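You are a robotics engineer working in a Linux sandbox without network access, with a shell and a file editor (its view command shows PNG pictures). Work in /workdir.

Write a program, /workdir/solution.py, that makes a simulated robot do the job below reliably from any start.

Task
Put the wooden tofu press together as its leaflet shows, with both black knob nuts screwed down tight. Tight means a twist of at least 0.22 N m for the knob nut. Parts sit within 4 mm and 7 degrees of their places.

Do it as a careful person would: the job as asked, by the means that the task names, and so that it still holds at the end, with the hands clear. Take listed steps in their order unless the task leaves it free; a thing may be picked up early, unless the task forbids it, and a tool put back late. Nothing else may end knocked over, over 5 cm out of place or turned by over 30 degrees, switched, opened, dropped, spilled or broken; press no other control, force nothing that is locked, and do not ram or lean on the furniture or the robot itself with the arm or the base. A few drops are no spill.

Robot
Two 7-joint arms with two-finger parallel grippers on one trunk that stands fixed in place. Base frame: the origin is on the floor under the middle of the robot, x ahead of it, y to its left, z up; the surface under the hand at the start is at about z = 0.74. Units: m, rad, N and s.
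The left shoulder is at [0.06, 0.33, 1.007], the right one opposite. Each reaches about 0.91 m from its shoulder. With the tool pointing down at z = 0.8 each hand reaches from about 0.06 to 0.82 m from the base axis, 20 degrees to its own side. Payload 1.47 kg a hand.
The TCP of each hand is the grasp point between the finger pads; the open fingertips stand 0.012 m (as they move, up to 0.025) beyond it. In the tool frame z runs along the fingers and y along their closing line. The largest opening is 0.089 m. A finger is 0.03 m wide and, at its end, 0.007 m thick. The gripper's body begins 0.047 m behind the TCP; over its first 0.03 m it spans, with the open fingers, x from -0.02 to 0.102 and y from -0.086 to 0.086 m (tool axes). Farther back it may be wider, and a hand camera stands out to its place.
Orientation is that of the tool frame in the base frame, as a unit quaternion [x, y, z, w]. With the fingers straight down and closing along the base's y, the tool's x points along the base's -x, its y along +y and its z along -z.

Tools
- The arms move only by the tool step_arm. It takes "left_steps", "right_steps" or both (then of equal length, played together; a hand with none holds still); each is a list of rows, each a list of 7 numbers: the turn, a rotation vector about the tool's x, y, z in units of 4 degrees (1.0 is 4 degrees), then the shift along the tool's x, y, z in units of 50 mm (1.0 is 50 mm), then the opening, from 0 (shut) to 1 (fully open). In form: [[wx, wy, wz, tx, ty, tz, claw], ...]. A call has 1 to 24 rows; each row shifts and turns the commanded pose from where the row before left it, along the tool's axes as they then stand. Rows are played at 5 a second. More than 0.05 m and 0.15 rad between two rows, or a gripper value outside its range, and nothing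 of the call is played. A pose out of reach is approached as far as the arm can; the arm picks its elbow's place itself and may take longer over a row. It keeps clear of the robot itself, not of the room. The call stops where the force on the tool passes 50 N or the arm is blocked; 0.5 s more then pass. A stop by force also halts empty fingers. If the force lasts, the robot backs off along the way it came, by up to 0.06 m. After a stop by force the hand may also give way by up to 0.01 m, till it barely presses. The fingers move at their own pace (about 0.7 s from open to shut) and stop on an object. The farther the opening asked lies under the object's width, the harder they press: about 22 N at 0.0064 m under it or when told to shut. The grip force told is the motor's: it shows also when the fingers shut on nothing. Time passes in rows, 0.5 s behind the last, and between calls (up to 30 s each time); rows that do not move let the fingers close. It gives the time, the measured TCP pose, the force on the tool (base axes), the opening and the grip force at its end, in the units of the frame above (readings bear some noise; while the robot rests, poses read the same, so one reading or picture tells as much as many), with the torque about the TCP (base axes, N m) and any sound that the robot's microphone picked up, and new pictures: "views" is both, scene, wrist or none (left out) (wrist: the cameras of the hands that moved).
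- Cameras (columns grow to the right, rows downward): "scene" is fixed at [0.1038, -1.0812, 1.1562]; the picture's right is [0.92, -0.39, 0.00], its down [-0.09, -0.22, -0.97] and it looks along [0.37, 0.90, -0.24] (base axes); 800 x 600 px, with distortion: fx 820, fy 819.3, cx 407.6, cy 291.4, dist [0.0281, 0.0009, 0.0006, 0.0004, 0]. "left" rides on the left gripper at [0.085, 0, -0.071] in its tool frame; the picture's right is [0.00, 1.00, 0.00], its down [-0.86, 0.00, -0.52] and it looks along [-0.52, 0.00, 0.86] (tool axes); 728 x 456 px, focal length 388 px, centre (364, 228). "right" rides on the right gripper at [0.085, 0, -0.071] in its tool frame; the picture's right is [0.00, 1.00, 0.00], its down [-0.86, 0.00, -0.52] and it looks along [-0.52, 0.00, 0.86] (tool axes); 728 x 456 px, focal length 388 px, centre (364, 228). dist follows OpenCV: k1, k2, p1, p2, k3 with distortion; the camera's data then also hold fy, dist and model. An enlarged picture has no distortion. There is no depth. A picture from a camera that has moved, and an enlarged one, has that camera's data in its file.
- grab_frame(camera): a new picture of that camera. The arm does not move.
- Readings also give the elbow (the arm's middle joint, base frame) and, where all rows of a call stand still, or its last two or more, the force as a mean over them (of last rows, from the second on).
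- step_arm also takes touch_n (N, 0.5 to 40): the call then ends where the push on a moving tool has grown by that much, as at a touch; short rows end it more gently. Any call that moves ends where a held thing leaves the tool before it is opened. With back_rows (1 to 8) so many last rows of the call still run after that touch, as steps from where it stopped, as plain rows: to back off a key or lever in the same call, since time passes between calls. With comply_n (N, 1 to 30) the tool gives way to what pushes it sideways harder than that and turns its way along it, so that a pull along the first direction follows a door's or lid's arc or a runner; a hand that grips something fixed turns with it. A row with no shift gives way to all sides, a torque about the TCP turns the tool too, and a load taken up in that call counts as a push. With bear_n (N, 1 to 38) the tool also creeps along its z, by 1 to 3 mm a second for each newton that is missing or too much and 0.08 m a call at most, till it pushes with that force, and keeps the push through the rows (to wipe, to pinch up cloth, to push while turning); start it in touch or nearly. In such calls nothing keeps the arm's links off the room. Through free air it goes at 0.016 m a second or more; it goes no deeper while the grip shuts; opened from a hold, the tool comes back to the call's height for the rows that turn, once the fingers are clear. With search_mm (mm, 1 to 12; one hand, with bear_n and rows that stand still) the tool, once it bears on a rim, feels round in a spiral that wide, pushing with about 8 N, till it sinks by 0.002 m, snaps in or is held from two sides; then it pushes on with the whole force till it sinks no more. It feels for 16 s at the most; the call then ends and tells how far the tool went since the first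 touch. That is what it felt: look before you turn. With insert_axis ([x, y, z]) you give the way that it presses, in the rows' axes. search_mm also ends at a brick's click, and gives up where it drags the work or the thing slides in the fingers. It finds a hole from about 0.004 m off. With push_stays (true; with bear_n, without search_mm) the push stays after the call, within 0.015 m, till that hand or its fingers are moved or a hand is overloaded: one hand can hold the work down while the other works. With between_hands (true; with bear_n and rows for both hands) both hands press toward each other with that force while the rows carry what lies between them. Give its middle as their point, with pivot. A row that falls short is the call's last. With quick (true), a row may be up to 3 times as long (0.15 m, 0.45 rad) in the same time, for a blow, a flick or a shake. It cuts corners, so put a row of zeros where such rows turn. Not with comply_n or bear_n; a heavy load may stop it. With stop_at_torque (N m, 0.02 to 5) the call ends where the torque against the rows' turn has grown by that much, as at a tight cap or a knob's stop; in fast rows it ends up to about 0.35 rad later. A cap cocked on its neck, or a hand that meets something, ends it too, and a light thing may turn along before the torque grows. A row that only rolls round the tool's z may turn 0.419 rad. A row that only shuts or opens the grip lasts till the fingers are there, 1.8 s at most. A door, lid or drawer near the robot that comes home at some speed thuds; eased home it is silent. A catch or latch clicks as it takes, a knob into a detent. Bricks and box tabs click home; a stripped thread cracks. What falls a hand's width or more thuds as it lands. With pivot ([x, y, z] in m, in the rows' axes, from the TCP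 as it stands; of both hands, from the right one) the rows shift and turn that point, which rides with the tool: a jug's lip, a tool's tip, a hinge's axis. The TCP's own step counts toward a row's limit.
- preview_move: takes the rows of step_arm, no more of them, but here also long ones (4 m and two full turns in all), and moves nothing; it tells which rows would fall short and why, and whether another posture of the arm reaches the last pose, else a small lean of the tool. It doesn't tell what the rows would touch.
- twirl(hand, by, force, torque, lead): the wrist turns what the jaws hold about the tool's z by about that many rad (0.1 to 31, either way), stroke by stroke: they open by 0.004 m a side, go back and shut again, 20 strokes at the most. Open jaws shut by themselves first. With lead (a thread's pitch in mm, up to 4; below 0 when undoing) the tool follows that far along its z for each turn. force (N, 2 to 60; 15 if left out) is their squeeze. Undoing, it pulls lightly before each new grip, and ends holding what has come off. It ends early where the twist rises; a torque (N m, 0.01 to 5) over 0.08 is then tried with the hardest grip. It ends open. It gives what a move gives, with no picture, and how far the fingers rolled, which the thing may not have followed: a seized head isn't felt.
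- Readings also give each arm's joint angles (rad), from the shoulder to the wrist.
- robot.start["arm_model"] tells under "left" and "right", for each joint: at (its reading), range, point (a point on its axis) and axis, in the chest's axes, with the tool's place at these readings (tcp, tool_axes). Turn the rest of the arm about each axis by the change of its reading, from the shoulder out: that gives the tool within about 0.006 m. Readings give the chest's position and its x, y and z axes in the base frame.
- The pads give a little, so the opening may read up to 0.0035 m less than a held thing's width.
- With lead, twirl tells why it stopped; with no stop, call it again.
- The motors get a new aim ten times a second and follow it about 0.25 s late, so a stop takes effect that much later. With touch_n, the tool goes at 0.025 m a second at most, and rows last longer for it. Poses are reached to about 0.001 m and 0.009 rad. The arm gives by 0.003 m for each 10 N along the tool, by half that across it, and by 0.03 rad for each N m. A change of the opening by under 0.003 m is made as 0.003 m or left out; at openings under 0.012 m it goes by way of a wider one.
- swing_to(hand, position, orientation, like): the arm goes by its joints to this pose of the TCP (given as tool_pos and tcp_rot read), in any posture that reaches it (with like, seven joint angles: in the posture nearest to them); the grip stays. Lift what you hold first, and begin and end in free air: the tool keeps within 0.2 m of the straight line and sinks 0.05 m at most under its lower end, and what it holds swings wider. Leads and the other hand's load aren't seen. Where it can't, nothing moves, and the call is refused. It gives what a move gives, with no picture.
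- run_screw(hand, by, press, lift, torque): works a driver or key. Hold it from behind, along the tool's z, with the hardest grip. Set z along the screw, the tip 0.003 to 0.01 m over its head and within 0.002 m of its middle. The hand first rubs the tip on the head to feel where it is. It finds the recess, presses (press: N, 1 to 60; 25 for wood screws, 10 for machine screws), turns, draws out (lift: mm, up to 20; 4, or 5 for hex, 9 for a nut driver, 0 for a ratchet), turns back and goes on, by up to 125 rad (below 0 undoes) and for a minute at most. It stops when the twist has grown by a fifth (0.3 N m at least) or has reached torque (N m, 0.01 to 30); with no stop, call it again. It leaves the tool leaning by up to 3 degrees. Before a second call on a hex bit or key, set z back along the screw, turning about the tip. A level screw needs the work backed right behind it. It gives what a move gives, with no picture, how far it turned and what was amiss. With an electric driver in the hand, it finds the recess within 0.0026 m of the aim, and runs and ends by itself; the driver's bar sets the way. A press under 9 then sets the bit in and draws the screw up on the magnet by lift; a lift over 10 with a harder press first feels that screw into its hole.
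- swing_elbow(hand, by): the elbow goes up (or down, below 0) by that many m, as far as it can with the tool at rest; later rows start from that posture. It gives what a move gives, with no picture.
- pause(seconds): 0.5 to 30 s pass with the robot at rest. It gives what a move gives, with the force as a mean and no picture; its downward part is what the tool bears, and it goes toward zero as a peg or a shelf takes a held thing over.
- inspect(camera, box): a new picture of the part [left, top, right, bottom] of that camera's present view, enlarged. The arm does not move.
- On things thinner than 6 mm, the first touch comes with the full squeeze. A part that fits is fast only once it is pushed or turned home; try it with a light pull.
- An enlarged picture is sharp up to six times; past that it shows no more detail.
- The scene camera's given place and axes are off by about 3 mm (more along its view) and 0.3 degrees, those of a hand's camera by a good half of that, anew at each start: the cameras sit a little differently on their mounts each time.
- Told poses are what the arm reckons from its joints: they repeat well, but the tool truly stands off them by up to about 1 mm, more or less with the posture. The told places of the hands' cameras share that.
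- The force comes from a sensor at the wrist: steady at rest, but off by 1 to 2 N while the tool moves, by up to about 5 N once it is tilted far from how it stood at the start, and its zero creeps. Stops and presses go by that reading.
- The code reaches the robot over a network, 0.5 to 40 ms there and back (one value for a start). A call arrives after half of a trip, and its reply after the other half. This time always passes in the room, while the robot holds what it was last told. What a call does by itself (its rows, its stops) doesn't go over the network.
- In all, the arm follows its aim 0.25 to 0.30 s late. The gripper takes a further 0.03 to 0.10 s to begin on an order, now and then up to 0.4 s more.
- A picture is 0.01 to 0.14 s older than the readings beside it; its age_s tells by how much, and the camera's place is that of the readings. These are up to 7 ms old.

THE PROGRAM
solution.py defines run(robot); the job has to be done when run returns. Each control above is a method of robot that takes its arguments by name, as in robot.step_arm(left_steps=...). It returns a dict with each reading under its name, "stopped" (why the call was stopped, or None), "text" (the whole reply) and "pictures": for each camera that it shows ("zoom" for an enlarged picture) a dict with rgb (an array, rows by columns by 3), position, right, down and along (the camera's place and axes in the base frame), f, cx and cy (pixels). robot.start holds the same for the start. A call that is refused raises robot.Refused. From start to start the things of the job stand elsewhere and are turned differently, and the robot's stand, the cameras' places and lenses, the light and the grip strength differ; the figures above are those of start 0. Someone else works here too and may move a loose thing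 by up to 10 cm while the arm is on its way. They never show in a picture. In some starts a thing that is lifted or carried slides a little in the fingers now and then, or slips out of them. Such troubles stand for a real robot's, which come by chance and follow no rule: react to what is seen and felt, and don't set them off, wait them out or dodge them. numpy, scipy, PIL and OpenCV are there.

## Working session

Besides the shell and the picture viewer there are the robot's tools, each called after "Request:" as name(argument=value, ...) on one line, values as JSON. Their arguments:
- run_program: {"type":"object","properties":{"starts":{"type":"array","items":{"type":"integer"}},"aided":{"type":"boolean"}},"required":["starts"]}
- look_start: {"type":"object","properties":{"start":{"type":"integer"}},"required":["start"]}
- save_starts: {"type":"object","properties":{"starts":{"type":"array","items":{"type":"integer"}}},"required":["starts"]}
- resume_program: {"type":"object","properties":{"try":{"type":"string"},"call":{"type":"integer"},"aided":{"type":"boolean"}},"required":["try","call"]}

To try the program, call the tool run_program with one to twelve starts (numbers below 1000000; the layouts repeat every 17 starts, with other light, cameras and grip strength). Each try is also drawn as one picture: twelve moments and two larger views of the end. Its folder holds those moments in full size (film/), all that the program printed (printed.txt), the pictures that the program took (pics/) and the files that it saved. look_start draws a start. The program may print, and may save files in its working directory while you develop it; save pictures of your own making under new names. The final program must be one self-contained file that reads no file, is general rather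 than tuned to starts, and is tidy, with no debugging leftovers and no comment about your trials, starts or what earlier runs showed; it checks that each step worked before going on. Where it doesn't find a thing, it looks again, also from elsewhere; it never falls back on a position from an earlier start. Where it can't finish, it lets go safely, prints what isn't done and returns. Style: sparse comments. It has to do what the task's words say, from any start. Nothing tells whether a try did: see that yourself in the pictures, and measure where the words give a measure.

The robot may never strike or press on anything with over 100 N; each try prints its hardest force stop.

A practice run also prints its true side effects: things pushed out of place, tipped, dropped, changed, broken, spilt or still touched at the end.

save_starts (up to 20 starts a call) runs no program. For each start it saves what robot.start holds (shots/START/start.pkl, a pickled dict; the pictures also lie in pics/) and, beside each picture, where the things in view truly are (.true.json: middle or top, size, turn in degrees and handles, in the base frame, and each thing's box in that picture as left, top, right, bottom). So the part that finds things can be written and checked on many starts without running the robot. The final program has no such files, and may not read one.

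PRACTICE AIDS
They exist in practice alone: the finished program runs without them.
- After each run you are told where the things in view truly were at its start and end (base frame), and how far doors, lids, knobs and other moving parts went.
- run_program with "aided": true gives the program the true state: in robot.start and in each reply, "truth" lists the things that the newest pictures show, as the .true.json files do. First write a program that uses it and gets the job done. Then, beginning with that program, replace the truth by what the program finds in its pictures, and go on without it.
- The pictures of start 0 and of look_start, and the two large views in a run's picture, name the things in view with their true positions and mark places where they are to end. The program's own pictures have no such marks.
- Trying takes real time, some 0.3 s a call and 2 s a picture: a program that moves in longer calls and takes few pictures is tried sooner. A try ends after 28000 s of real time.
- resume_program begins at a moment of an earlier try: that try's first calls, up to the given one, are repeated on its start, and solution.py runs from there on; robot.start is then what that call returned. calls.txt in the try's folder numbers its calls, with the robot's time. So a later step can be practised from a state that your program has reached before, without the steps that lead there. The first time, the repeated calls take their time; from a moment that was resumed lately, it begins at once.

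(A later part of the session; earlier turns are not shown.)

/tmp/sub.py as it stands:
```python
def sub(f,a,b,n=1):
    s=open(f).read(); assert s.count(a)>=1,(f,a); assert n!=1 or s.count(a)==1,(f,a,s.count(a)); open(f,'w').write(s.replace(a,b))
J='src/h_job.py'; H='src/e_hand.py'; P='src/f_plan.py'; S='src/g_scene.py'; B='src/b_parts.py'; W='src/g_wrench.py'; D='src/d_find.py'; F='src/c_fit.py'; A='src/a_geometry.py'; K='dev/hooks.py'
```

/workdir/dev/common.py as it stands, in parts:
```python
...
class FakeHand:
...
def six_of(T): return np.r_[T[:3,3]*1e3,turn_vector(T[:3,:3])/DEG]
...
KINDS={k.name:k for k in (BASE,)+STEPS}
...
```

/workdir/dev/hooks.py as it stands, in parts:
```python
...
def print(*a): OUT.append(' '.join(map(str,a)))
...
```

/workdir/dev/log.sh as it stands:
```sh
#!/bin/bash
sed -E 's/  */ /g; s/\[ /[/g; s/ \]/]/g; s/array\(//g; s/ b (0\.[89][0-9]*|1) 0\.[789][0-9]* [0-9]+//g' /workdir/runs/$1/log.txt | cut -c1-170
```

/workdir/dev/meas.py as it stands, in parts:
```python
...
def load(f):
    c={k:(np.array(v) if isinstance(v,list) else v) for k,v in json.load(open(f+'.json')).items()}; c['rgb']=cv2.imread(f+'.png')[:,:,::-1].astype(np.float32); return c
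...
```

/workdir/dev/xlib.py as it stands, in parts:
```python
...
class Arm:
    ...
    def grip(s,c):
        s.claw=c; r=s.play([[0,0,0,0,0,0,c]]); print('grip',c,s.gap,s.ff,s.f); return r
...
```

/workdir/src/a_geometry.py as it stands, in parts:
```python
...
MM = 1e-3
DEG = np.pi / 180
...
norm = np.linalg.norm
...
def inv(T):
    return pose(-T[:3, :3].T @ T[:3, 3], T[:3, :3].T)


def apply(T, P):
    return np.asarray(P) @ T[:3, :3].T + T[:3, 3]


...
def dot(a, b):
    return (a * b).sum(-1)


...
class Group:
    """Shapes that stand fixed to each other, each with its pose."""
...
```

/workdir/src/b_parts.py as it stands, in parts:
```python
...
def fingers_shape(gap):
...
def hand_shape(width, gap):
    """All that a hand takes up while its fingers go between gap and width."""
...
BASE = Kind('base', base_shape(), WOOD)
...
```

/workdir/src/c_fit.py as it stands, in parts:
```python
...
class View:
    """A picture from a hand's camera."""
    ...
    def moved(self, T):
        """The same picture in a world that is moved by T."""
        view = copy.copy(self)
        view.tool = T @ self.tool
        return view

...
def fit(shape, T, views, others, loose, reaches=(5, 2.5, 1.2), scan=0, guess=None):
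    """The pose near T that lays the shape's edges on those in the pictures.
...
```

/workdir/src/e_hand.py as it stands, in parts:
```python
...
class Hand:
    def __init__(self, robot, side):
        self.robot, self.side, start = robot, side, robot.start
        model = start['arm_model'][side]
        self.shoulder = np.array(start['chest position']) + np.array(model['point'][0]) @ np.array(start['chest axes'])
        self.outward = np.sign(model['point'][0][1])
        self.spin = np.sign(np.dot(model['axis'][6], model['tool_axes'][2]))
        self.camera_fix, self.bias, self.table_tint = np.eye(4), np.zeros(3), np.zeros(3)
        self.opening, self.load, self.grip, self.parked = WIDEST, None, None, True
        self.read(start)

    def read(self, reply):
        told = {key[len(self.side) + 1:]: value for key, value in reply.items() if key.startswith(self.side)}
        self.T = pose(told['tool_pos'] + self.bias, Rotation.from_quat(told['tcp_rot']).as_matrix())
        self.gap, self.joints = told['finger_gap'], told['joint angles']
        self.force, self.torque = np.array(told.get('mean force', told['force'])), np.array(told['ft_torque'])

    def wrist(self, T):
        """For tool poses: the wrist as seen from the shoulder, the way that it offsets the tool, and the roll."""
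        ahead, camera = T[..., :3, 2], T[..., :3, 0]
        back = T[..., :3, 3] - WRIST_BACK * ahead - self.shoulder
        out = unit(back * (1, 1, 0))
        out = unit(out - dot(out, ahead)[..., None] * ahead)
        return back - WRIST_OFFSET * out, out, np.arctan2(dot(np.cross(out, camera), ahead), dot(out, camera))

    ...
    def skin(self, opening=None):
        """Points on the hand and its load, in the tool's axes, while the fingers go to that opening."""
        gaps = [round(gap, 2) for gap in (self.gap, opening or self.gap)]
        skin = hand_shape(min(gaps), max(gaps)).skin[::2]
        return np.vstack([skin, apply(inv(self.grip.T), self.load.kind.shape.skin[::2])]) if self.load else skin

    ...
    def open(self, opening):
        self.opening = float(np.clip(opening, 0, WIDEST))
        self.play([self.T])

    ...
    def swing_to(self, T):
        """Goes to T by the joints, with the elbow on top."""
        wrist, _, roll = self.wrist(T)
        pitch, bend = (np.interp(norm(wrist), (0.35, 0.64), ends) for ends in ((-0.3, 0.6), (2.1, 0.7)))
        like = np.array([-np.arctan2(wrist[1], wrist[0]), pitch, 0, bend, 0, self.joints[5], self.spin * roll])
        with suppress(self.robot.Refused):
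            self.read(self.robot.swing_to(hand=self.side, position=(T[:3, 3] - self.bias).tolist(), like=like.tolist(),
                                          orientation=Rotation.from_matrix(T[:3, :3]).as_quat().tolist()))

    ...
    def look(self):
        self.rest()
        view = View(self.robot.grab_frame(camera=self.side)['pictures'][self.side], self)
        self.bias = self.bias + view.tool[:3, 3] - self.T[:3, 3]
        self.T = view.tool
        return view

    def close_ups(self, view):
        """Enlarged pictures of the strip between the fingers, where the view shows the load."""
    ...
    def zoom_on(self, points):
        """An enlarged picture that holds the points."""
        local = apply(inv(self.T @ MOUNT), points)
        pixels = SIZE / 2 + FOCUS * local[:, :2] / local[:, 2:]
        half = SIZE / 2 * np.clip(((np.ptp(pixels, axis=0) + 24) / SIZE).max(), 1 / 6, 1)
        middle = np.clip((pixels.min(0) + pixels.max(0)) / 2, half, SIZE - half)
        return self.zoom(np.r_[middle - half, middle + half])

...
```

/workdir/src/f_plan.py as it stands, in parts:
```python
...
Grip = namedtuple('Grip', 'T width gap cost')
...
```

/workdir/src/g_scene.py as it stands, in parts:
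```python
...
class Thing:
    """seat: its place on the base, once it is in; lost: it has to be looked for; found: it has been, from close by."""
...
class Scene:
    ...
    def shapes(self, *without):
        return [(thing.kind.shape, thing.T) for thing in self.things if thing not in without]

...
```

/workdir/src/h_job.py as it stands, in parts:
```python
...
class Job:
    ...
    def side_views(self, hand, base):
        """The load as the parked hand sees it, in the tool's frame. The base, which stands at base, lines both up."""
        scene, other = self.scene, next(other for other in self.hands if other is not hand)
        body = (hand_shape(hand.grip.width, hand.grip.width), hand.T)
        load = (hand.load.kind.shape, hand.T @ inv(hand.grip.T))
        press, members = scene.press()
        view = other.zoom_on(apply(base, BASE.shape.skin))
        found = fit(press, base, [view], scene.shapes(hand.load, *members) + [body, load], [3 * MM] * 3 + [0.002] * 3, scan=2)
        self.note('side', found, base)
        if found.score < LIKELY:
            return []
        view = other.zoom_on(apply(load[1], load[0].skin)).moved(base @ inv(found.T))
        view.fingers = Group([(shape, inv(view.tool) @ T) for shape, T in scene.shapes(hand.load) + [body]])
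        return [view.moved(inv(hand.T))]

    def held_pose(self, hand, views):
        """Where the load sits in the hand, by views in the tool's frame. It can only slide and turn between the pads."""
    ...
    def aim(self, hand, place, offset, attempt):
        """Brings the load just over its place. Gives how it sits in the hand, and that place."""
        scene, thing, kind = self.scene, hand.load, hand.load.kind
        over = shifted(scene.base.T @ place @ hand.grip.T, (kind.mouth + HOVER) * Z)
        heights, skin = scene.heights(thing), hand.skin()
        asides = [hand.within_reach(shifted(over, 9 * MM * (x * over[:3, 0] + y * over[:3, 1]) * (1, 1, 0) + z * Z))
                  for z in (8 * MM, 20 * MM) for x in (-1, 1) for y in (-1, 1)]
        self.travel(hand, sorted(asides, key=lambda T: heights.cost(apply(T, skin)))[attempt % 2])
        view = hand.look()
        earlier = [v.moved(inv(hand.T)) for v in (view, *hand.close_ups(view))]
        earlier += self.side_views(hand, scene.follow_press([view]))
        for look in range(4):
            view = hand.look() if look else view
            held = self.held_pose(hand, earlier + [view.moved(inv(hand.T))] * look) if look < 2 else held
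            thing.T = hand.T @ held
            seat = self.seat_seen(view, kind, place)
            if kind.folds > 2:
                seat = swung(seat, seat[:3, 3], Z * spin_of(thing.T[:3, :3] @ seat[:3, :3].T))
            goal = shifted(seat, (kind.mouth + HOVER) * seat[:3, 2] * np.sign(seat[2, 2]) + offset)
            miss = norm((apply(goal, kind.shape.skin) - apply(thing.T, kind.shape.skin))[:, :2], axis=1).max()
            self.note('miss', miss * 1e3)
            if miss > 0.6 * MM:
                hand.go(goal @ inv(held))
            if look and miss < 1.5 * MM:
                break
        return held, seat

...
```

```bash
cd /workdir; cat > /tmp/e.py <<'EOF'
exec(open('/tmp/sub.py').read())
sub(H,"like = np.array([-np.arctan2(wrist[1], wrist[0]), pitch, 0, bend, 0, self.joints[5], self.spin * roll])","like = np.array([self.slew * np.arctan2(wrist[1], wrist[0]), pitch, 0, bend, 0, self.joints[5], self.spin * roll])")
sub(H,"        self.spin = np.sign(np.dot(model['axis'][6], model['tool_axes'][2]))\n","        self.slew, self.spin = np.sign([model['axis'][0][2], np.dot(model['axis'][6], model['tool_axes'][2])])\n")
EOF
python3 /tmp/e.py; dev/log.sh 046_start7 | grep -v '^ refined'; grep left runs/046_start7/joints.txt | grep -v pause | sed -E 's/  */ /g' | awk '{k=$4 $5 $6 $7 $8 $9 $10; if (k!=p) print; p=k}' | head -12; grep -B1 swing runs/046_start7/joints.txt | sed -E 's/  */ /g' | grep -v '^--'
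```

```text
@179
PLAN side board [568. 340. 771.] 0 right cost 10.4 tilt 40 lean 0 tip [14. 0. 49.]
 elbow right 1.0831 348.1
 elbow right 1.048 354.0 gap 0.0121 F27.8 side 0.83 [-0.9 1.6 1.6]
 v1 0.87 0.86 0.81 0.87 [0.3 -1.3 -1. 0.3] m 12
 v2 0.87 0.87 0.82 0.87 [0.3 -1.2 -0.9 0.3] m 0.32 mouth 6.7 down 0.1
 IN side0 v3 0.98 n258 [-1.3 -1.1 2.6] [-0.7 0.1 0.6]
 IN side1 v3 0.91 n229 [0.9 2. 0.8] [-0.3 -0. 0.6]
@217
PLAN end board [680.17 252.97 774.] 0 left cost 4.1 tilt 25 lean 0 tip [0. 0. 13.]
 v5 0.85 0.85 0.80 0.85 [0.3 -0. -0.4 -0.4] m 13
 v6 0.83 0.85 0.80 0.85 [0.3 -0. -0.4 -0.3] m 1 mouth 48.2 down 15.4
 IN end 0 v7 0.97 n164 [0.3 0.1 -2.4] [-0.3 -0.6 -0.3]
@253
PLAN end board [674.26 355.26 774.] 1 left cost 4.3 tilt 30 lean 0 tip [-6. 0. 34.]
 v9 0.85 0.86 0.82 0.86 [0.8 -0.1 -0.9 0.5] m 12
 v10 0.85 0.85 0.84 0.85 [0.8 -0.2 -0.9 0.5] m 0.38 mouth 47.7 down 15.4
 IN end 1 v11 0.95 n164 [-0. 0.4 2.2] [0.2 0.4 0.1]
@280
PLAN lid [524.29 -171.03 765.] 0 left cost 1.5 tilt 5 lean 0 tip [0. 0. 16.]
 v13 0.74 0.74 0.50 0.75 [-0. 0.3 0.9 -0.1] m 13
 v14 0.76 0.76 0.55 0.77 [0. 0.3 0.8 -0.1] m 1 mouth 34.5 down 1.2
 IN lid0 v15 0.82 n157 [-0.6 1.4 0.5] [-1.4 -0.1 -0.]
@310
PLAN pressing block [886.75 -252.51 753.] 0 right cost 6.3 tilt 30 lean 0 tip [6. 0. 13.]
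 v17 0.89 0.88 0.89 0.89 [-0.6 0.2 -1.6 -0.4] m 15
 v18 0.85 0.88 0.87 0.88 [-0.6 0.1 -1.6 -0.4] m 0.96 mouth 11.5 down -0.9
 IN pres0 v19 0.79 n107 [0.3 1.6 -0.3] [0.2 -0.2 0.]
@352
PLAN sleeve [737.12 -216.26 790.5] 0 right cost 2.6 tilt 5 lean 0 tip [0. 0. 57.]
 v21 0.77 0.75 0.76 0.77 [0.3 0.1 -0.8 -0.1] b 0.7 0.88 181 m 14
 v22 0.79 0.79 0.79 0.80 [0.4 0.1 -0.9 -0.2] b 0.73 0.88 188 m 1.4 mouth 117.3 down 0.1
 IN slee0 v23 0.83 n153 [0.1 -0.7 0.9] [-0.2 -0.1 0.]
 IN end 1 v23 0.00 n0 [0. 0. -0.] [0. -0. -0.]
@385
PLAN sleeve [731.37 -153.02 790.5] 1 left cost 5.5 tilt 35 lean 0 tip [6. 0. 32.]
 v25 0.82 0.82 0.80 0.82 [0.2 -0.2 -1.3 -0.1] b 0.69 0.89 244 m 12
 v26 0.78 0.78 0.79 0.79 [0.2 -0.1 -1.3 -0.1] b 0.68 0.88 219 m 0.55 mouth 116.5 down 0.4 b 0.77 0.88 117
 IN slee1 v27 0.88 n68 [-0. -0.3 -0.3] [0.1 0.3 0.]
 IN side0 v27 0.78 n208 [-0.6 -0.3 2.7] [-3.3 1.4 -0.1]
@422
PLAN cross bar [547.54 131.97 749.] 0 right cost 3.6 tilt 15 lean 0 tip [-46. 0. 8.18]
Trouble: the base is not where it was seen
 v30 0.96 0.96 0.97 0.97 [-0.3 0.1 -0.8 0.4] s -0.43
Not done: 1 cross bar to put in, 2 knob nut to put in, 2 knob nut to tighten
180 step_arm left [0.58 0.35 1.11] [-0. 0.26 -0.06 1.28 0.05 1.68 0.47]
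181 step_arm left [0.36 0.54 1.11] [-0.42 -0.31 -0.48 2. 0.47 1.6 1.27]
183 swing_to left [0.36 0.54 1.11] [-0.57 -0.29 -0.35 1.99 0.51 1.63 1.23]
225 step_arm left [0.55 0.37 1.11] [-0.16 0.02 -0.16 1.68 0.5 1.47 -0.5 ]
226 step_arm left [0.68 0.26 1.11] [-0.09 0.6 0.05 0.86 0.41 1.67 -1.52]
227 step_arm left [0.68 0.26 0.87] [-0.09 0.6 0.08 1.53 0.46 1.04 -1.79]
230 step_arm left [0.68 0.27 0.84] [-0.09 0.65 0.08 1.54 0.47 1. -1.81]
231 step_arm left [0.68 0.27 0.81] [-0.1 0.7 0.09 1.56 0.48 0.94 -1.84]
233 step_arm left [0.68 0.27 0.84] [-0.08 0.65 0.06 1.54 0.48 1. -1.82]
234 step_arm left [0.68 0.27 0.89] [-0.08 0.58 0.06 1.5 0.46 1.11 -1.77]
235 step_arm left [0.67 0.01 0.89] [ 0.71 0.54 -0.25 1.71 0.18 0.48 -0.04]
236 step_arm left [0.67 0.01 0.9 ] [ 0.71 0.54 -0.26 1.7 0.18 0.49 -0.03]
181 step_arm left [0.36 0.54 1.11] [-0.42 -0.31 -0.48 2. 0.47 1.6 1.27]
182 swing_elbow left [0.36 0.54 1.11] [-0.42 -0.31 -0.48 2. 0.47 1.61 1.27]
183 swing_to left [0.36 0.54 1.11] [-0.57 -0.29 -0.35 1.99 0.51 1.63 1.23]
185 step_arm right [ 0.35 -0.53 1.12] [ 0.33 -0.61 -1. 1.99 0.18 1.56 1.5 ]
186 swing_elbow right [ 0.35 -0.53 1.12] [-0.27 -0.31 -0.62 1.97 0.46 1.68 1.21]
187 swing_to right [ 0.35 -0.53 1.12] [ 0.16 -0.48 -0.92 1.98 0.3 1.6 1.39]
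198 step_arm right [0.74 0.03 0.97] [-0.09 0.9 0.8 1.19 -0.14 0.71 -0.78]
199 swing_elbow right [0.74 0.03 0.97] [ 0.34 0.76 0.07 1.16 0.62 0.79 -1.14]
220 step_arm right [ 0.35 -0.53 1.12] [-0.39 -0.28 -0.53 1.96 0.5 1.69 1.18]
221 swing_elbow right [ 0.35 -0.53 1.12] [-0.39 -0.28 -0.53 1.96 0.5 1.69 1.18]
222 swing_to right [ 0.36 -0.53 1.12] [ 0.16 -0.48 -0.92 1.98 0.3 1.59 1.38]
313 step_arm left [0.36 0.54 1.11] [ 0. -0.43 -0.79 2.01 0.33 1.54 1.4 ]
314 swing_elbow left [0.36 0.54 1.11] [-0.1 -0.39 -0.72 2. 0.37 1.56 1.36]
315 swing_to left [0.36 0.54 1.11] [-0.62 -0.29 -0.32 1.99 0.51 1.63 1.22]
317 step_arm right [ 0.35 -0.53 1.12] [ 0.14 -0.48 -0.91 1.98 0.3 1.6 1.39]
318 swing_elbow right [ 0.35 -0.53 1.12] [-0.2 -0.33 -0.68 1.97 0.44 1.66 1.24]
319 swing_to right [ 0.35 -0.53 1.12] [ 0.16 -0.48 -0.92 1.98 0.3 1.6 1.39]
321 step_arm right [ 0.82 -0.26 1.12] [ 0.3 0.84 -0.67 0.66 0.67 1.25 -0.36]
322 swing_elbow right [ 0.82 -0.26 1.12] [ 0.23 0.8 -0.44 0.68 0.47 1.21 -0.32]
323 swing_to right [ 0.82 -0.26 1.12] [ 0.06 0.76 0.02 0.7 0.09 1.17 -0.2 ]
332 step_arm right [0.69 0.05 0.89] [ 0.16 0.77 0.43 1.39 0.08 0.65 -0.8 ]
333 swing_elbow right [0.69 0.05 0.89] [ 0.32 0.73 0.22 1.38 0.31 0.67 -0.93]
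388 step_arm right [ 0.35 -0.53 1.12] [-0.07 -0.36 -0.77 1.96 0.4 1.65 1.27]
389 swing_elbow right [ 0.35 -0.53 1.12] [-0.33 -0.29 -0.58 1.96 0.48 1.69 1.2 ]
390 swing_to right [ 0.35 -0.53 1.12] [ 0.16 -0.47 -0.92 1.97 0.3 1.6 1.38]
403 step_arm left [0.75 0.17 0.97] [-0.52 0.84 0.95 1.32 -0.16 0.9 -0.99]
404 swing_elbow left [0.75 0.17 0.97] [ 0.04 0.63 0.06 1.3 0.6 1. -1.38]
427 step_arm right [ 0.35 -0.53 1.12] [ 0.14 -0.48 -0.91 1.98 0.31 1.6 1.38]
428 swing_elbow right [ 0.35 -0.53 1.12] [-0.23 -0.33 -0.66 1.97 0.45 1.67 1.23]
429 swing_to right [ 0.35 -0.53 1.12] [ 0.17 -0.49 -0.93 1.98 0.29 1.59 1.4 ]
464 step_arm right [ 0.35 -0.53 1.12] [-0.42 -0.28 -0.5 1.96 0.5 1.7 1.18]
465 swing_elbow right [ 0.35 -0.53 1.12] [-0.42 -0.28 -0.5 1.96 0.5 1.7 1.18]
466 swing_to right [ 0.35 -0.53 1.12] [ 0.16 -0.48 -0.92 1.98 0.3 1.6 1.38]
471 step_arm right [ 0.35 -0.53 1.12] [ 0.15 -0.48 -0.91 1.99 0.3 1.59 1.38]
472 swing_elbow right [ 0.35 -0.53 1.12] [-0.22 -0.33 -0.67 1.97 0.44 1.67 1.23]
473 swing_to right [ 0.35 -0.53 1.12] [ 0.16 -0.48 -0.92 1.98 0.3 1.6 1.39]
474 step_arm right [ 0.35 -0.53 1.12] [ 0.16 -0.48 -0.92 1.99 0.3 1.59 1.38]
475 swing_elbow right [ 0.35 -0.53 1.12] [-0.15 -0.35 -0.72 1.98 0.42 1.65 1.25]
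476 swing_to right [ 0.35 -0.53 1.12] [ 0.16 -0.48 -0.92 1.98 0.3 1.59 1.39]
```

```bash
cd /workdir; dev/log.sh 046_start7 | grep -A3 'cross bar' | head; grep -A2 'cross bar' runs/046_start7/log.txt | tail -5 | cut -c1-250; cat dev/show.py; python3 dev/show.py 046_start7 29 29r
```

```text
PLAN cross bar [547.54 131.97 749.] 0 right cost 3.6 tilt 15 lean 0 tip [-46. 0. 8.18]
 refined v28 cross bar 0.92 [0.1 -1.4 -0.34] gap 0.0301 F27.6 b 0.41 0.57 238
Trouble: the base is not where it was seen
 v30 0.96 0.96 0.97 0.97 [-0.3 0.1 -0.8 0.4] s -0.43
Not done: 1 cross bar to put in, 2 knob nut to put in, 2 knob nut to tighten
PLAN cross bar [547.54 131.97 749.  ] 0 right cost 3.6 tilt 15 lean 0 tip [-46.     0.     8.18]
   refined v28 cross bar 0.92 [ 0.1  -1.4  -0.34] gap 0.0301 F27.6 b 0.41 0.57 238
Trouble: the base is not where it was seen
   v30 0.96 0.96 0.97 0.97 [-0.3  0.1 -0.8  0.4] s -0.43
Not done: 1 cross bar to put in, 2 knob nut to put in, 2 knob nut to tighten
exec(open('/workdir/dev/common.py').read())
V=load_run(sys.argv[1]); ims=[overlay(V[int(n.rstrip('r'))],items=[] if n.endswith('r') else None) for n in sys.argv[2:]]
montage(ims,2 if len(ims)<=4 else 3,'/workdir/dev/m.png',728 if len(ims)<=4 else 600)
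```

View /workdir/dev/m.png

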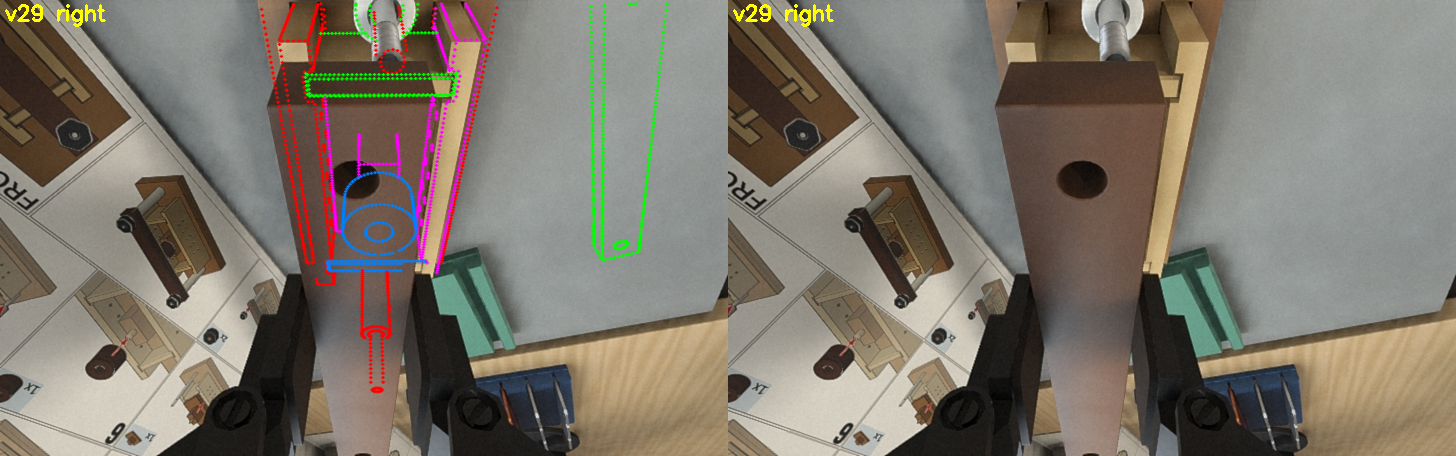

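```bash
cd /workdir; cat > /tmp/e.py <<'EOF'
exec(open('/tmp/sub.py').read())
sub(J,"""        view = hand.look()
        earlier = [v.moved(inv(hand.T)) for v in (view, *hand.close_ups(view))]
""","""        view = hand.look()
        thing.T = hand.T @ inv(hand.grip.T)
        earlier = [v.moved(inv(hand.T)) for v in (view, *hand.close_ups(view))]
""")
sub(J,"""        load = (hand.load.kind.shape, hand.T @ inv(hand.grip.T))
        press, members = scene.press()
        view = other.zoom_on(apply(base, BASE.shape.skin))
        found = fit(press, base, [view], scene.shapes(hand.load, *members) + [body, load], [3 * MM] * 3 + [0.002] * 3, scan=2)
""","""        press, members = scene.press()
        view = other.zoom_on(apply(base, BASE.shape.skin))
        found = fit(press, base, [view], scene.shapes(*members) + [body], [3 * MM] * 3 + [0.002] * 3, scan=2)
""")
sub(J,"view = other.zoom_on(apply(load[1], load[0].skin)).moved(base @ inv(found.T))","view = other.zoom_on(apply(hand.load.T, hand.load.kind.shape.skin)).moved(base @ inv(found.T))")
EOF
python3 /tmp/e.py; grep -o 'side [0-9.]* \[[^]]*\]' runs/044_start16/log.txt runs/046_start7/log.txt | sed -E 's/  */ /g'; cat dev/common.py; sed -n 1,258p src/b_parts.py
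```

```text
runs/044_start16/log.txt:side 0.70 [-2.7 1.9 -0.2]
runs/044_start16/log.txt:side 0.85 [ 0.3 1.7 -1.8]
runs/044_start16/log.txt:side 0.88 [ 1. -1.8 2. ]
runs/044_start16/log.txt:side 0.84 [ 2.9 2.3 -2.9]
runs/044_start16/log.txt:side 0.87 [ 3.4 2.7 -2.7]
runs/044_start16/log.txt:side 0.88 [ 3.4 1.7 -2.1]
runs/044_start16/log.txt:side 0.88 [ 3.5 1.8 -1.9]
runs/044_start16/log.txt:side 0.83 [ 0.1 -2.9 2.4]
runs/044_start16/log.txt:side 0.86 [ 3.1 2.5 -1.9]
runs/044_start16/log.txt:side 0.83 [ 0.6 -2.7 -0.3]
runs/044_start16/log.txt:side 0.82 [ 0.4 -3.2 1.8]
runs/044_start16/log.txt:side 0.81 [-0.1 -3.3 1.8]
runs/046_start7/log.txt:side 0.83 [-0.9 1.6 1.6]
runs/046_start7/log.txt:side 0.76 [-0.7 -2.6 -1.2]
runs/046_start7/log.txt:side 0.79 [ 1.4 -2.6 -1.3]
runs/046_start7/log.txt:side 0.75 [-0.1 -3.2 -0.8]
runs/046_start7/log.txt:side 0.81 [-1.2 1.6 1.4]
runs/046_start7/log.txt:side 0.80 [-1.4 1.8 1.7]
runs/046_start7/log.txt:side 0.77 [ 2.3 -2.9 -1.6]
import glob, pickle, json, sys, time
exec(''.join(open(f).read() for f in sorted(glob.glob('/workdir/src/*.py'))))
np.set_printoptions(precision=2,suppress=True,linewidth=220)
class FakeHand:
    def __init__(s): s.gap=0.0887; s.camera_fix=np.eye(4)
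def draw(view,shape,T,others=(),im=None,col=(255,0,0)):
    im=view.rgb.copy() if im is None else im
    p,_=visible_edges(view,shape,T,others)
    for u in view.project(apply(T,p))[0]: cv2.circle(im,(int(u[0]*16),int(u[1]*16)),16,col,-1,cv2.LINE_AA,4)
    return im
def montage(ims,cols,f,w=728):
    ims=[cv2.resize(i,(w,int(w*456/728)),interpolation=cv2.INTER_AREA) for i in ims]
    while len(ims)%cols: ims.append(np.zeros_like(ims[0]))
    cv2.imwrite(f,np.vstack([np.hstack(ims[i:i+cols]) for i in range(0,len(ims),cols)])[:,:,::-1])
def six_of(T): return np.r_[T[:3,3]*1e3,turn_vector(T[:3,:3])/DEG]
def load_views(f):
    H={'left':FakeHand(),'right':FakeHand()}; V=[]
    for name,side,d,gap,q in pickle.load(open(f,'rb')):
        v=View.__new__(View); v.hand=H[side]; v.hand.side=side; v.__dict__.update(d); v.fingers=fingers_shape(round(gap,3)); v.blurs={}; v.name=name; V.append(v)
    return H,V
KINDS={k.name:k for k in (BASE,)+STEPS}
def load_run(d):
    V=[]
    for n,e in enumerate(pickle.load(open(f'/workdir/runs/{d}/views.pkl','rb'))):
        v=View.__new__(View); v.hand=FakeHand(); v.hand.side=e['side']; v.hand.camera_fix=e['fix']; v.hand.table_tint=e['tint']; v.__dict__.update(e); v.rgb=cv2.imdecode(e['rgb'],1); v.fingers=fingers_shape(round(e['gap'],3)); v.blurs={}; v.n=n; V.append(v)
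    return V
def scene_of(v):
    sc=Scene()
    for name,T,seat in v.things:
        t=Thing(KINDS[name],T); t.seat=seat; sc.things.append(t)
    if sc.things: sc.base=sc.of(BASE)[0]
    return sc
def overlay(v,scale=1,items=None):
    im=cv2.resize(v.rgb,None,fx=scale,fy=scale,interpolation=cv2.INTER_CUBIC)
    items=items if items is not None else [(KINDS[n].shape,T) for n,T,_ in v.things]
    for i,(sh,T) in enumerate(items):
        p,_=visible_edges(v,sh,T,[o for j,o in enumerate(items) if j!=i])
        for u in (v.project(apply(T,p))[0]+.5)*scale-.5: cv2.circle(im,(int(u[0]*16),int(u[1]*16)),16,[(255,0,0),(0,255,0),(0,128,255),(255,0,255)][i%4],-1,cv2.LINE_AA,4)
    cv2.putText(im,f'v{v.n} {v.hand.side}',(5,20),0,.7,(255,255,0),2)
    return im

def full_scene(run,v):
    sc=scene_of(v); S=pickle.load(open(f'/workdir/runs/{run}/snaps.pkl','rb')); s=S[min(S)]
    sc.leaflet=[(LEAFLET_BULK,T) for T in s['leaflet']]; sc.holders=[(HOLDERS[k].shape,T) for k,T in s['holders']]
    sc.area,sc.clutter=(np.unpackbits(s[k])[:MAP.size[0]*MAP.size[1]].reshape(MAP.size) for k in ('area','clutter'))
    return sc

MAPS={}
def mapped(run,V,n):
    if run not in MAPS:
        k=min(v.n for v in V if len(v.things)==13); k=k or 99; H={s:[v for v in V if v.side==s][-1].hand for s in ('left','right')}
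        for v in V[:k]: v.hand=H[v.side]
        sc=full_scene(run,V[k]); sc.holders=[]; sc.note=print; sc.find_holders(V[:k]); sc.area[:]=0; sc.map_table(V[:k]); MAPS[run]=sc
    sc=full_scene(run,V[n]); sc.bare,sc.holders,sc.clutter=MAPS[run].bare,MAPS[run].holders,MAPS[run].clutter; return sc
# The parts: origin in the middle of the underside, x along the part, z up.
BASE_TOP, SLOT_FLOOR, POCKET_FLOOR, ROD_TOP = 23, 13, 19, 143
SLOT_Y, SIDE_Y, GROOVE_X, ROD_X = 36, 36.4, 65, 105
BAR_TOP, RACK_TOP, THREAD_PITCH = 122, 22, 1.25
LEAFLET_LEAN = 31 * DEG


def base_shape():
    s = Shape(3)
    s.box(125, 60, 0, SLOT_FLOOR)
    s.box(56, 26, 0, POCKET_FLOOR)
    s.loop(rect(125, 60, BASE_TOP))
    s.loop(rect(57, 27, BASE_TOP))
    s.posts(125, 60, 2, BASE_TOP)
    for k in (-1, 1):
        s.box(19.75, 60, 0, BASE_TOP, x=k * 105.25)
        s.box(125, 8, 0, BASE_TOP, y=k * 52)
        s.box(34, 28, 0, BASE_TOP, x=k * 91)
        s.box(57, 0.5, 0, BASE_TOP, y=k * 27.5)
        s.loop(rect(85.5, 8, BASE_TOP, y=k * (SLOT_Y + 0.1)))
        s.tube(4, BASE_TOP, ROD_TOP - 2, x=k * ROD_X)
        s.ring(3, ROD_TOP, x=k * ROD_X, n=16)
        s.solid(circle(4, ROD_TOP - 2, x=k * ROD_X), circle(3, ROD_TOP, x=k * ROD_X))
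    return s


def drain_shape():
    s = Shape(2.5)
    s.box(55.5, 25.5, 0, 13)
    s.loop(rect(55.5, 25.5, 1))
    s.posts(55.5, 25.5, 2, 17)
    for i in range(-3, 4):
        s.box(5, 25.5, 13, 18, x=i * 16.7)
        s.loop(rect(4.6, 25.5, 18, x=i * 16.7))
    return s


def side_shape():
    """The grooves are in the face toward +y."""
    s = Shape(2.5)
    s.box(85, 4, 0, 62, y=-2)
    s.box(58.5, 6, 0, 62)
    s.line((-85, -6, 62), (85, -6, 62))
    s.line((-58, 6, 62), (58, 6, 62))
    s.loop(rect(85, 6, 1.5))
    s.posts(85, 6, 2, 62)
    for k in (-1, 1):
        s.box(6.75, 6, 0, 62, x=k * 78.25)
        s.line((k * 85, -6, 62), (k * 85, 6, 62))
        s.line((k * 72, 6, 62), (k * 85, 6, 62))
        s.line((k * 59, 2, 62), (k * 71, 2, 62))
        for x, top in ((59.5, 58), (70.5, 72)):
            s.line((k * x, 6, 2), (k * x, 6, 59))
            s.line((k * top, 2, 62), (k * top, 6, 62))
        for x, z in itertools.product(range(-40, 41, 20), (29.3, 43.4)):
            s.loop(circle(2.1, 0, n=6)[:, [0, 2, 1]] + (x, k * 6, z))
    return s


def end_shape():
    s = Shape()
    s.solid(rect(32.3, 3.8, 0), rect(33.5, 5, 1.5), rect(33.5, 5, 50.5), rect(32.3, 3.8, 52))
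    for z, shoulder in ((0, 1.5), (52, 50.5)):
        s.loop(rect(32.3, 3.8, z))
        s.loop(rect(33.5, 5, shoulder))
    s.posts(33.5, 5, 2, 50)
    return s


def lid_shape():
    s = Shape()
    s.box(58.5, 28.5, 0, 10)
    s.box(23.7, 10.7, 10, 39.6)
    s.tube(5, 40, 50)
    s.solid(circle(5, 50), circle(3, 54))
    s.loop(rect(58.5, 28.5, 10))
    s.loop(rect(58.5, 28.5, 1.2))
    s.loop(rect(23.7, 10.7, 39.6))
    s.posts(23.7, 10.7, 11, 39)
    s.posts(58.5, 28.5, 2, 10)
    s.ring(3, 54, n=12)
    return s


def block_shape():
    s = Shape(1.5)
    s.tube(19, 0, 26)
    for z, lip in ((0.6, 0), (25.4, 26)):
        s.ring(19, z, n=60)
        s.ring(7.1, lip)
        s.ring(5.6, abs(lip - 1.5))
    return s


def sleeve_shape():
    s = Shape()
    s.tube(10, 0, 81)
    for z, lip in ((0.6, 0), (80.4, 81)):
        s.ring(10, z, n=40)
        s.ring(5.4, lip)
    return s


def bar_shape():
    s = Shape(3)
    s.box(122, 15, 0, 18)
    s.posts(121.8, 14.8, 1, 17)
    for z in (0.2, 17.8):
        s.loop(rect(121.8, 14.8, z))
    for z, k in itertools.product((0, 18), (-1, 1)):
        s.ring(5, z, x=k * ROD_X, n=20)
    return s


def nut_shape():
    """A knob with six lobes on a boss. It is held best across x or y, just beside its lobes."""
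    s = Shape(1.5)
    s.solid(circle(15.4, 6.3), circle(15.4, 17), circle(14.5, 18))
    for angle in (15, 75, 135):
        s.solid(np.vstack([rect(16.7, 2, 6.3), rect(16.7, 2, 17)]) @ turn(Z * angle * DEG).T)
    s.tube(11, 0, 6.3)
    for r, z, n in ((15.3, 18, 72), (16.25, 17, 72), (16.25, 6.3, 72), (4.2, 18, 24), (4.2, 0, 24)):
        s.ring(r, z, n=n, lobes=0.047)
    return s


def leaflet_shape():
    """The sheet's lower outline and its brown picture. Origin in the middle of the lower edge; it leans toward +y."""
    s = Shape(3)
    lean = turn(X * (np.pi / 2 - LEAFLET_LEAN)).T
    s.loop(rect(70.5, 33, 0, x=127.5, y=46) @ lean)
    for k in (-1, 1):
        s.line(k * 213 * X, k * 110 * X)
        s.line(k * 213 * X, (k * 213, 100, 0) @ lean)
    return s


def leaflet_bulk():
    s = Shape()
    for y in range(0, 170, 10):
        s.corners.append(rect(215, 5, (y + 10) / np.tan(LEAFLET_LEAN), y=y + 5) * MM)
    return s


def rack_shape():
    s = Shape(3)
    s.box(90, 68, 0, 8)
    for y, half in ((-62, 6), (-24, 16), (24, 16), (62, 6)):
        s.box(90, half, 0, RACK_TOP, y=y)
        s.loop(rect(90, half, RACK_TOP, y=y))
    return s


def slot_shape():
    """What the drying rack hides of a board that stands in it."""
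    s = Shape(grain=50)
    s.box(95, 30, 0, 15)
    return s


def stand_shape():
    s = Shape()
    s.box(60, 28, 0, 10)
    s.loop(rect(60, 28, 10))
    for k in (-1, 1):
        s.tube(4, 10, 30, x=k * 32)
    return s


def finger_tip(gap):
    return np.interp(gap, (0, 0.018, 0.036, 0.053, 0.07, 0.089), (0.0248, 0.025, 0.0242, 0.022, 0.0183, 0.012))


@lru_cache(None)
def fingers_shape(gap):
    s = Shape(grain=50)
    half, tip = gap / 2 / MM, finger_tip(gap) / MM
    for k in (-1, 1):
        s.box(15, 3.5, tip - 40, tip, y=k * (half + 3.5))
        s.box(15, 7, tip - 70, tip - 9, y=k * (half + 7))
    return s


@lru_cache(None)
def hand_shape(width, gap):
    """All that a hand takes up while its fingers go between gap and width."""
    s = Shape(grain=3)
    inner, outer, tip = width / 2 / MM + 3, gap / 2 / MM, finger_tip(width) / MM
    for k, (thick, z0, z1) in itertools.product((-1, 1), ((7, tip - 9, tip), (13, -12, tip - 9), (17, -30, -12))):
        s.box(15, (outer + thick - inner) / 2, z0, z1, y=k * (outer + thick + inner) / 2)
    s.grain = 6 * MM
    knuckle = 60 + 0.6 * outer
    for k in (-1, 1):
        s.solid(rect(9, 7, -28, y=k * (outer + 10)), rect(9, 15, -55, y=k * (knuckle - 15)),
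                rect(9, 15, -85, y=k * (knuckle - 15)))
    s.solid(rect(24, 50, -47), rect(24, 50, -70), rect(38, 50, -100))
    s.box(12, 17, -113, -76, x=-45)
    s.box(18, 19, -98, -61, x=91)
    s.box(25, 10, -120, -90, x=55)
    s.grain = 20 * MM
    s.solid(circle(52, -100, n=12), circle(62, -300, n=12))
    return s


def about(axis, degrees, middle=0.0):
    """A turn of a part about the point so many mm above its origin."""
    return swung(np.eye(4), middle * MM * Z, axis * degrees * DEG)


class Kind:
    """What is known of a part.

    floor: how high above the table it is laid out; body: half sizes and middle height of the box that the fingers
    take; pinches: the axes that they may close along; twins: poses that look and fit the same; seats: its places on
    the base; mouth: how far above its seat it first meets the press; home: how far above its seat it is safely in;
    rim: a touch farther than this from its middle means that it has landed on the rim there; tipped: turns in which
    it is let go between two grips, either to stand on end or to fall upright.
    """

    def __init__(self, name, shape, colour, count=1, floor=0, body=(0, 0, 0, 0), pinches=(Y,), folds=2, flips=False,
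                 seats=(), mouth=0, home=0, rim=(np.inf, np.inf), tipped=()):
        self.name, self.shape, self.colour, self.count, self.floor = name, shape, colour, count, floor * MM
        self.half, self.middle, self.pinches = np.array(body[:3]) * MM, body[3] * MM * Z, pinches
        self.folds, self.round = folds, folds > 6
        self.mouth, self.home, self.rim = mouth * MM, home * MM, np.r_[rim, np.inf] * MM
        self.twins = [about(Z, 360 * k / folds) @ about(X, flip, body[3])
                      for k in range(folds) for flip in ((0, 180) if flips else (0,))]
        self.seats = [flat_pose(x * MM, y * MM, yaw * DEG, z * MM) for x, y, z, yaw in seats]
        self.tipped = [about(axis, angle) for axis, angle in tipped]
        self.lookalikes = [about(axis, 180, body[3]) for axis in (0 * X, X, Y, Z)[:1 if flips else 4 // min(folds, 2)]]


WOOD, DARK_WOOD, PALE_WOOD = (0.42, -0.01, -0.1), (0.33, -0.05, -0.42), (0.33, 0.04, 0.12)
WHITE, BLACK, GREEN = (0.02, 0, 0.25), (-0.03, -0.01, -0.5), (-0.17, 0.18, -0.3)
BASE = Kind('base', base_shape(), WOOD)
DRAIN = Kind('drain board', drain_shape(), DARK_WOOD, body=(55.5, 25.5, 9, 9), pinches=(Y, Z),
             seats=[(0, 0, POCKET_FLOOR, 0)], mouth=4, home=2.5, rim=(28, 14), tipped=[(Y, 90), (X, 55)])
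SIDE = Kind('side board', side_shape(), PALE_WOOD, 2, floor=8, body=(85, 6, 31, 31), pinches=(Y, Z), folds=1,
            seats=[(0, -SIDE_Y, SLOT_FLOOR, 0), (0, SIDE_Y, SLOT_FLOOR, 180)], mouth=10, home=5, rim=(35, np.inf),
            tipped=[(Y, 90), (Y, -90)])
END = Kind('end board', end_shape(), PALE_WOOD, 2, floor=8, body=(33.5, 5, 26, 26), pinches=(Y, X, Z), flips=True,
           seats=[(k * GROOVE_X, 0, BASE_TOP, 90) for k in (-1, 1)], mouth=52, home=22, rim=(12, np.inf),
           tipped=[(Y, 90)])
LID = Kind('lid', lid_shape(), WOOD, body=(24, 11, 15, 25), pinches=(Y, X), seats=[(0, 0, 37, 0)], mouth=38,
           home=9, rim=(30, 15), tipped=[(X, 25), (X, 40)])
BLOCK = Kind('pressing block', block_shape(), DARK_WOOD, body=(19, 19, 13, 13), folds=24, flips=True,
             seats=[(0, 0, 77, 0)], mouth=14, home=4)
SLEEVE = Kind('sleeve', sleeve_shape(), WHITE, 2, floor=10, body=(10, 10, 40.5, 40.5), folds=24, flips=True,
              seats=[(k * ROD_X, 0, BASE_TOP, 0) for k in (-1, 1)], mouth=120, home=30)
BAR = Kind('cross bar', bar_shape(), DARK_WOOD, body=(122, 15, 9, 9), pinches=(Y, Z), flips=True,
           seats=[(0, 0, 104, 0)], mouth=39, home=10, tipped=[(X, 40), (X, 50)])
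NUT = Kind('knob nut', nut_shape(), BLACK, 2, body=(16.4, 16.4, 6, 12), pinches=(Y, X), folds=6,
           seats=[(k * ROD_X, 0, 130, 0) for k in (-1, 1)], mouth=13, home=3.3, tipped=[(Y, 90), (Y, 25)])
LEAFLET = Kind('leaflet', leaflet_shape(), None, folds=1)
HOLDERS = Kind('drying rack', rack_shape(), GREEN), Kind('peg stand', stand_shape(), GREEN)
LEAFLET_BULK, SLOT = leaflet_bulk(), slot_shape()
STEPS = (DRAIN, SIDE, END, LID, BLOCK, SLEEVE, BAR, NUT)
```

```bash
cd /workdir; python3 - <<'EOF'
import pickle
H=pickle.load(open('runs/044_start16/held.pkl','rb'))
print(len(H),[ (h['n'],h['kind'],len(h['views'])) for h in H])
for t in H[4]['truth']: 
    if 'end' in t['name'] or 'base' in t['name']: print(t)
EOF
```

```text
13 [(13, 'drain board', 5), (19, 'side board', 4), (23, 'side board', 4), (25, 'side board', 4), (29, 'end board', 4), (33, 'end board', 4), (37, 'lid', 4), (41, 'pressing block', 4), (45, 'sleeve', 4), (49, 'sleeve', 4), (53, 'cross bar', 5), (57, 'knob nut', 3), (61, 'knob nut', 3)]
{'name': 'tofu press base', 'centre': [0.703, 0.044, 0.811], 'size': [0.25, 0.12, 0.143], 'yaw': -112.0, 'tilt': 0, 'foot_top_z': [0.74, 0.883]}
{'name': 'end board', 'centre': [0.67, -0.003, 0.859], 'size': [0.067, 0.01, 0.052], 'yaw': -23.0, 'tilt': 1, 'foot_top_z': [0.833, 0.885]}
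{'name': 'end board', 'centre': [0.707, 0.355, 0.774], 'size': [0.067, 0.01, 0.052], 'yaw': -92.0, 'tilt': 0, 'foot_top_z': [0.748, 0.8]}
```

```bash
cd /workdir; cat > dev/held2.py <<'EOF'
exec(open('/workdir/dev/common.py').read())
NAMES={'drain board':'drain','side board':'side board','end board':'end board','lid':'lid','pressing block':'block','sleeve':'sleeve','cross bar':'bar','knob nut':'nut'}
def load_held(run):
    out=[]
    for h in pickle.load(open(f'/workdir/runs/{run}/held.pkl','rb')):
        V=[]
        for e in h['views']:
            v=View.__new__(View); v.hand=FakeHand(); v.hand.camera_fix=e['fix']; v.__dict__.update(e); v.rgb=cv2.imdecode(e['rgb'],1); v.blurs={}
            v.fingers=fingers_shape(round(e['gap'],3)) if e['own'] else Group([(KINDS[n].shape if n else hand_shape(h['width'],h['width']),T) for n,T in e['members']])
            V.append(v)
        h['V']=V; out.append(h)
    return out
class FH: pass
def run_held(h,V):
    hand=FH(); hand.load=Thing(KINDS[h['kind']],None); hand.grip=Grip(h['grip'],h['width'],0,0); hand.T=h['T']
    job=Job.__new__(Job); res=[]
    job.note=lambda *a: res.append(a[3])
    try: job.held_pose(hand,V)
    except Trouble: pass
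    return res[0]
def err(h,T):
    k=KINDS[h['kind']]; W=h['T']@T; c=apply(W,(k.shape.skin.max(0)+k.shape.skin.min(0))/2)
    tilt=np.arccos(min(1,abs(W[2,2])))/DEG
    ts=[t for t in h['truth'] or [] if NAMES[h['kind']] in t['name']]
    if not ts: return f'tilt {tilt:.1f}'
    t=min(ts,key=lambda t:norm(t['centre']-c))
    return f"{((c-t['centre'])*1e3).round(1)} tilt {tilt:.1f}/{t['tilt']}"
if __name__=='__main__':
  for run in sys.argv[1:]:
    for h in load_held(run):
        own=[v for v in h['V'] if v.own]
        if len(own)==len(h['V']): continue
        a,b=run_held(h,own),run_held(h,h['V']); sv=[v for v in h['V'] if not v.own]
        s=fit(KINDS[h['kind']].shape,b.T,sv,(),[1e-5]*6,(1,.7))
        d=inv(a.T)@b.T
        print(h['n'],h['kind'][:6],f'own {a.score:.2f} n{a.seen}',err(h,a.T),f'| all {b.score:.2f}',err(h,b.T),f'| side {s.score:.2f} n{s.seen}',six_of(d).round(1)[[0,2,4]])
EOF
python3 dev/held2.py 044_start16 046_start7 | sed -E 's/  */ /g'
```

```text
13 drain own 0.96 n678 [ 0.8 0.1 -2. ] tilt 2.8/3 | all 0.88 [ 0.7 -0.1 -1.6] tilt 2.6/3 | side 0.80 n306 [-0.2 0.3 0.2]
19 side b own 0.96 n114 [1.7 0.1 0.3] tilt 1.4/0 | all 0.93 [ 1.5 -0.2 0.1] tilt 0.7/0 | side 0.93 n254 [ 0.8 -0.2 -0.7]
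25 side b own 0.96 n146 [-0.3 -0.2 0. ] tilt 0.3/0 | all 0.89 [ 0.6 -0.3 -0.9] tilt 1.6/0 | side 0.93 n397 [ 0.4 -0.9 -0.1]
29 end bo own 0.84 n112 [ 3.3 -1.3 0.3] tilt 0.1/1 | all 0.85 [ 2.5 -0.8 -0.7] tilt 0.1/1 | side 0.92 n190 [ 0.9 -1.1 0.1]
33 end bo own 0.86 n112 [ 2.3 -1. -0.3] tilt 1.3/1 | all 0.87 [ 2.2 -0.9 -0.8] tilt 0.6/1 | side 0.93 n203 [-0.6 0.5 1. ]
37 lid own 0.80 n391 [ 0.6 -0.8 -0.8] tilt 1.3/1 | all 0.83 [ 1. -0.7 1. ] tilt 0.6/1 | side 0.92 n218 [-0.6 1.8 0.8]
41 pressi own 0.93 n230 [ 0.8 -0.3 -2.1] tilt 0.4/0 | all 0.90 [ 0.9 -0.4 -2. ] tilt 0.5/0 | side 0.90 n65 [ 0.1 -0.2 0.1]
45 sleeve own 0.83 n229 [-0.1 0. -1.1] tilt 0.7/1 | all 0.72 [1.1 0.5 1. ] tilt 1.0/1 | side 0.58 n73 [ 1.8 -2.1 -0.7]
49 sleeve own 0.75 n201 [ 1.1 -1.4 -0. ] tilt 0.4/0 | all 0.80 [ 1.1 -1.2 -0.6] tilt 0.4/0 | side 0.92 n98 [ 0.2 -0.6 0. ]
53 cross own 0.93 n286 [-0.8 0.9 -0.1] tilt 0.3/0 | all 0.80 [-1.2 0.6 1.4] tilt 0.5/0 | side 0.96 n298 [-0.5 1.5 -0.2]
57 knob n own 0.94 n340 [-0.1 -0.8 -0.1] tilt 0.4/1 | all 0.79 [-0.2 -0.3 -0.5] tilt 0.6/1 | side 0.45 n148 [-0. -0.4 0. ]
61 knob n own 0.89 n344 [0.2 0.4 0.3] tilt 1.5/1 | all 0.86 [0.2 0.4 0.3] tilt 1.5/1 | side 0.62 n16 [ 0. -0. -0.]
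1 side b own 0.96 n152 [ 1. -1.7 0.4] tilt 1.2/1 | all 0.87 [ 1.9 -1.4 -1.1] tilt 1.0/1 | side 0.92 n392 [ 0.9 -1.5 -0.5]
5 end bo own 0.83 n122 [ 1.2 -1.4 0.8] tilt 2.8/0 | all 0.85 [ 0.7 -0.9 -0.6] tilt 0.8/0 | side 0.92 n194 [-1.6 1.4 2.2]
9 end bo own 0.88 n101 [ 2.2 -2.6 -0.4] tilt 2.0/0 | all 0.86 [ 0.5 -1.8 -0.7] tilt 0.6/0 | side 0.89 n198 [ 2.5 -0.3 -1.4]
13 lid own 0.72 n354 [-0.5 -1. 0.9] tilt 0.6/0 | all 0.75 [-0.3 -1.1 1.3] tilt 0.6/0 | side 0.83 n223 [-0. 0.4 0.1]
17 pressi own 0.88 n214 [ 1.3 -1.7 -1.4] tilt 0.4/0 | all 0.89 [ 1.4 -1.7 -1.4] tilt 0.4/0 | side 0.96 n73 [ 0. -0. -0.]
21 sleeve own 0.84 n227 [ 1.5 -1.6 -1. ] tilt 0.3/0 | all 0.77 [ 1.4 -1.7 -1.2] tilt 0.3/0 | side 0.58 n77 [ 0.1 -0.2 0.1]
25 sleeve own 0.70 n134 [-0.1 -1.7 -0.9] tilt 0.1/0 | all 0.82 [-0.1 -1.7 -0.8] tilt 0.1/0 | side 0.95 n108 [ 0. -0.1 0. ]
```

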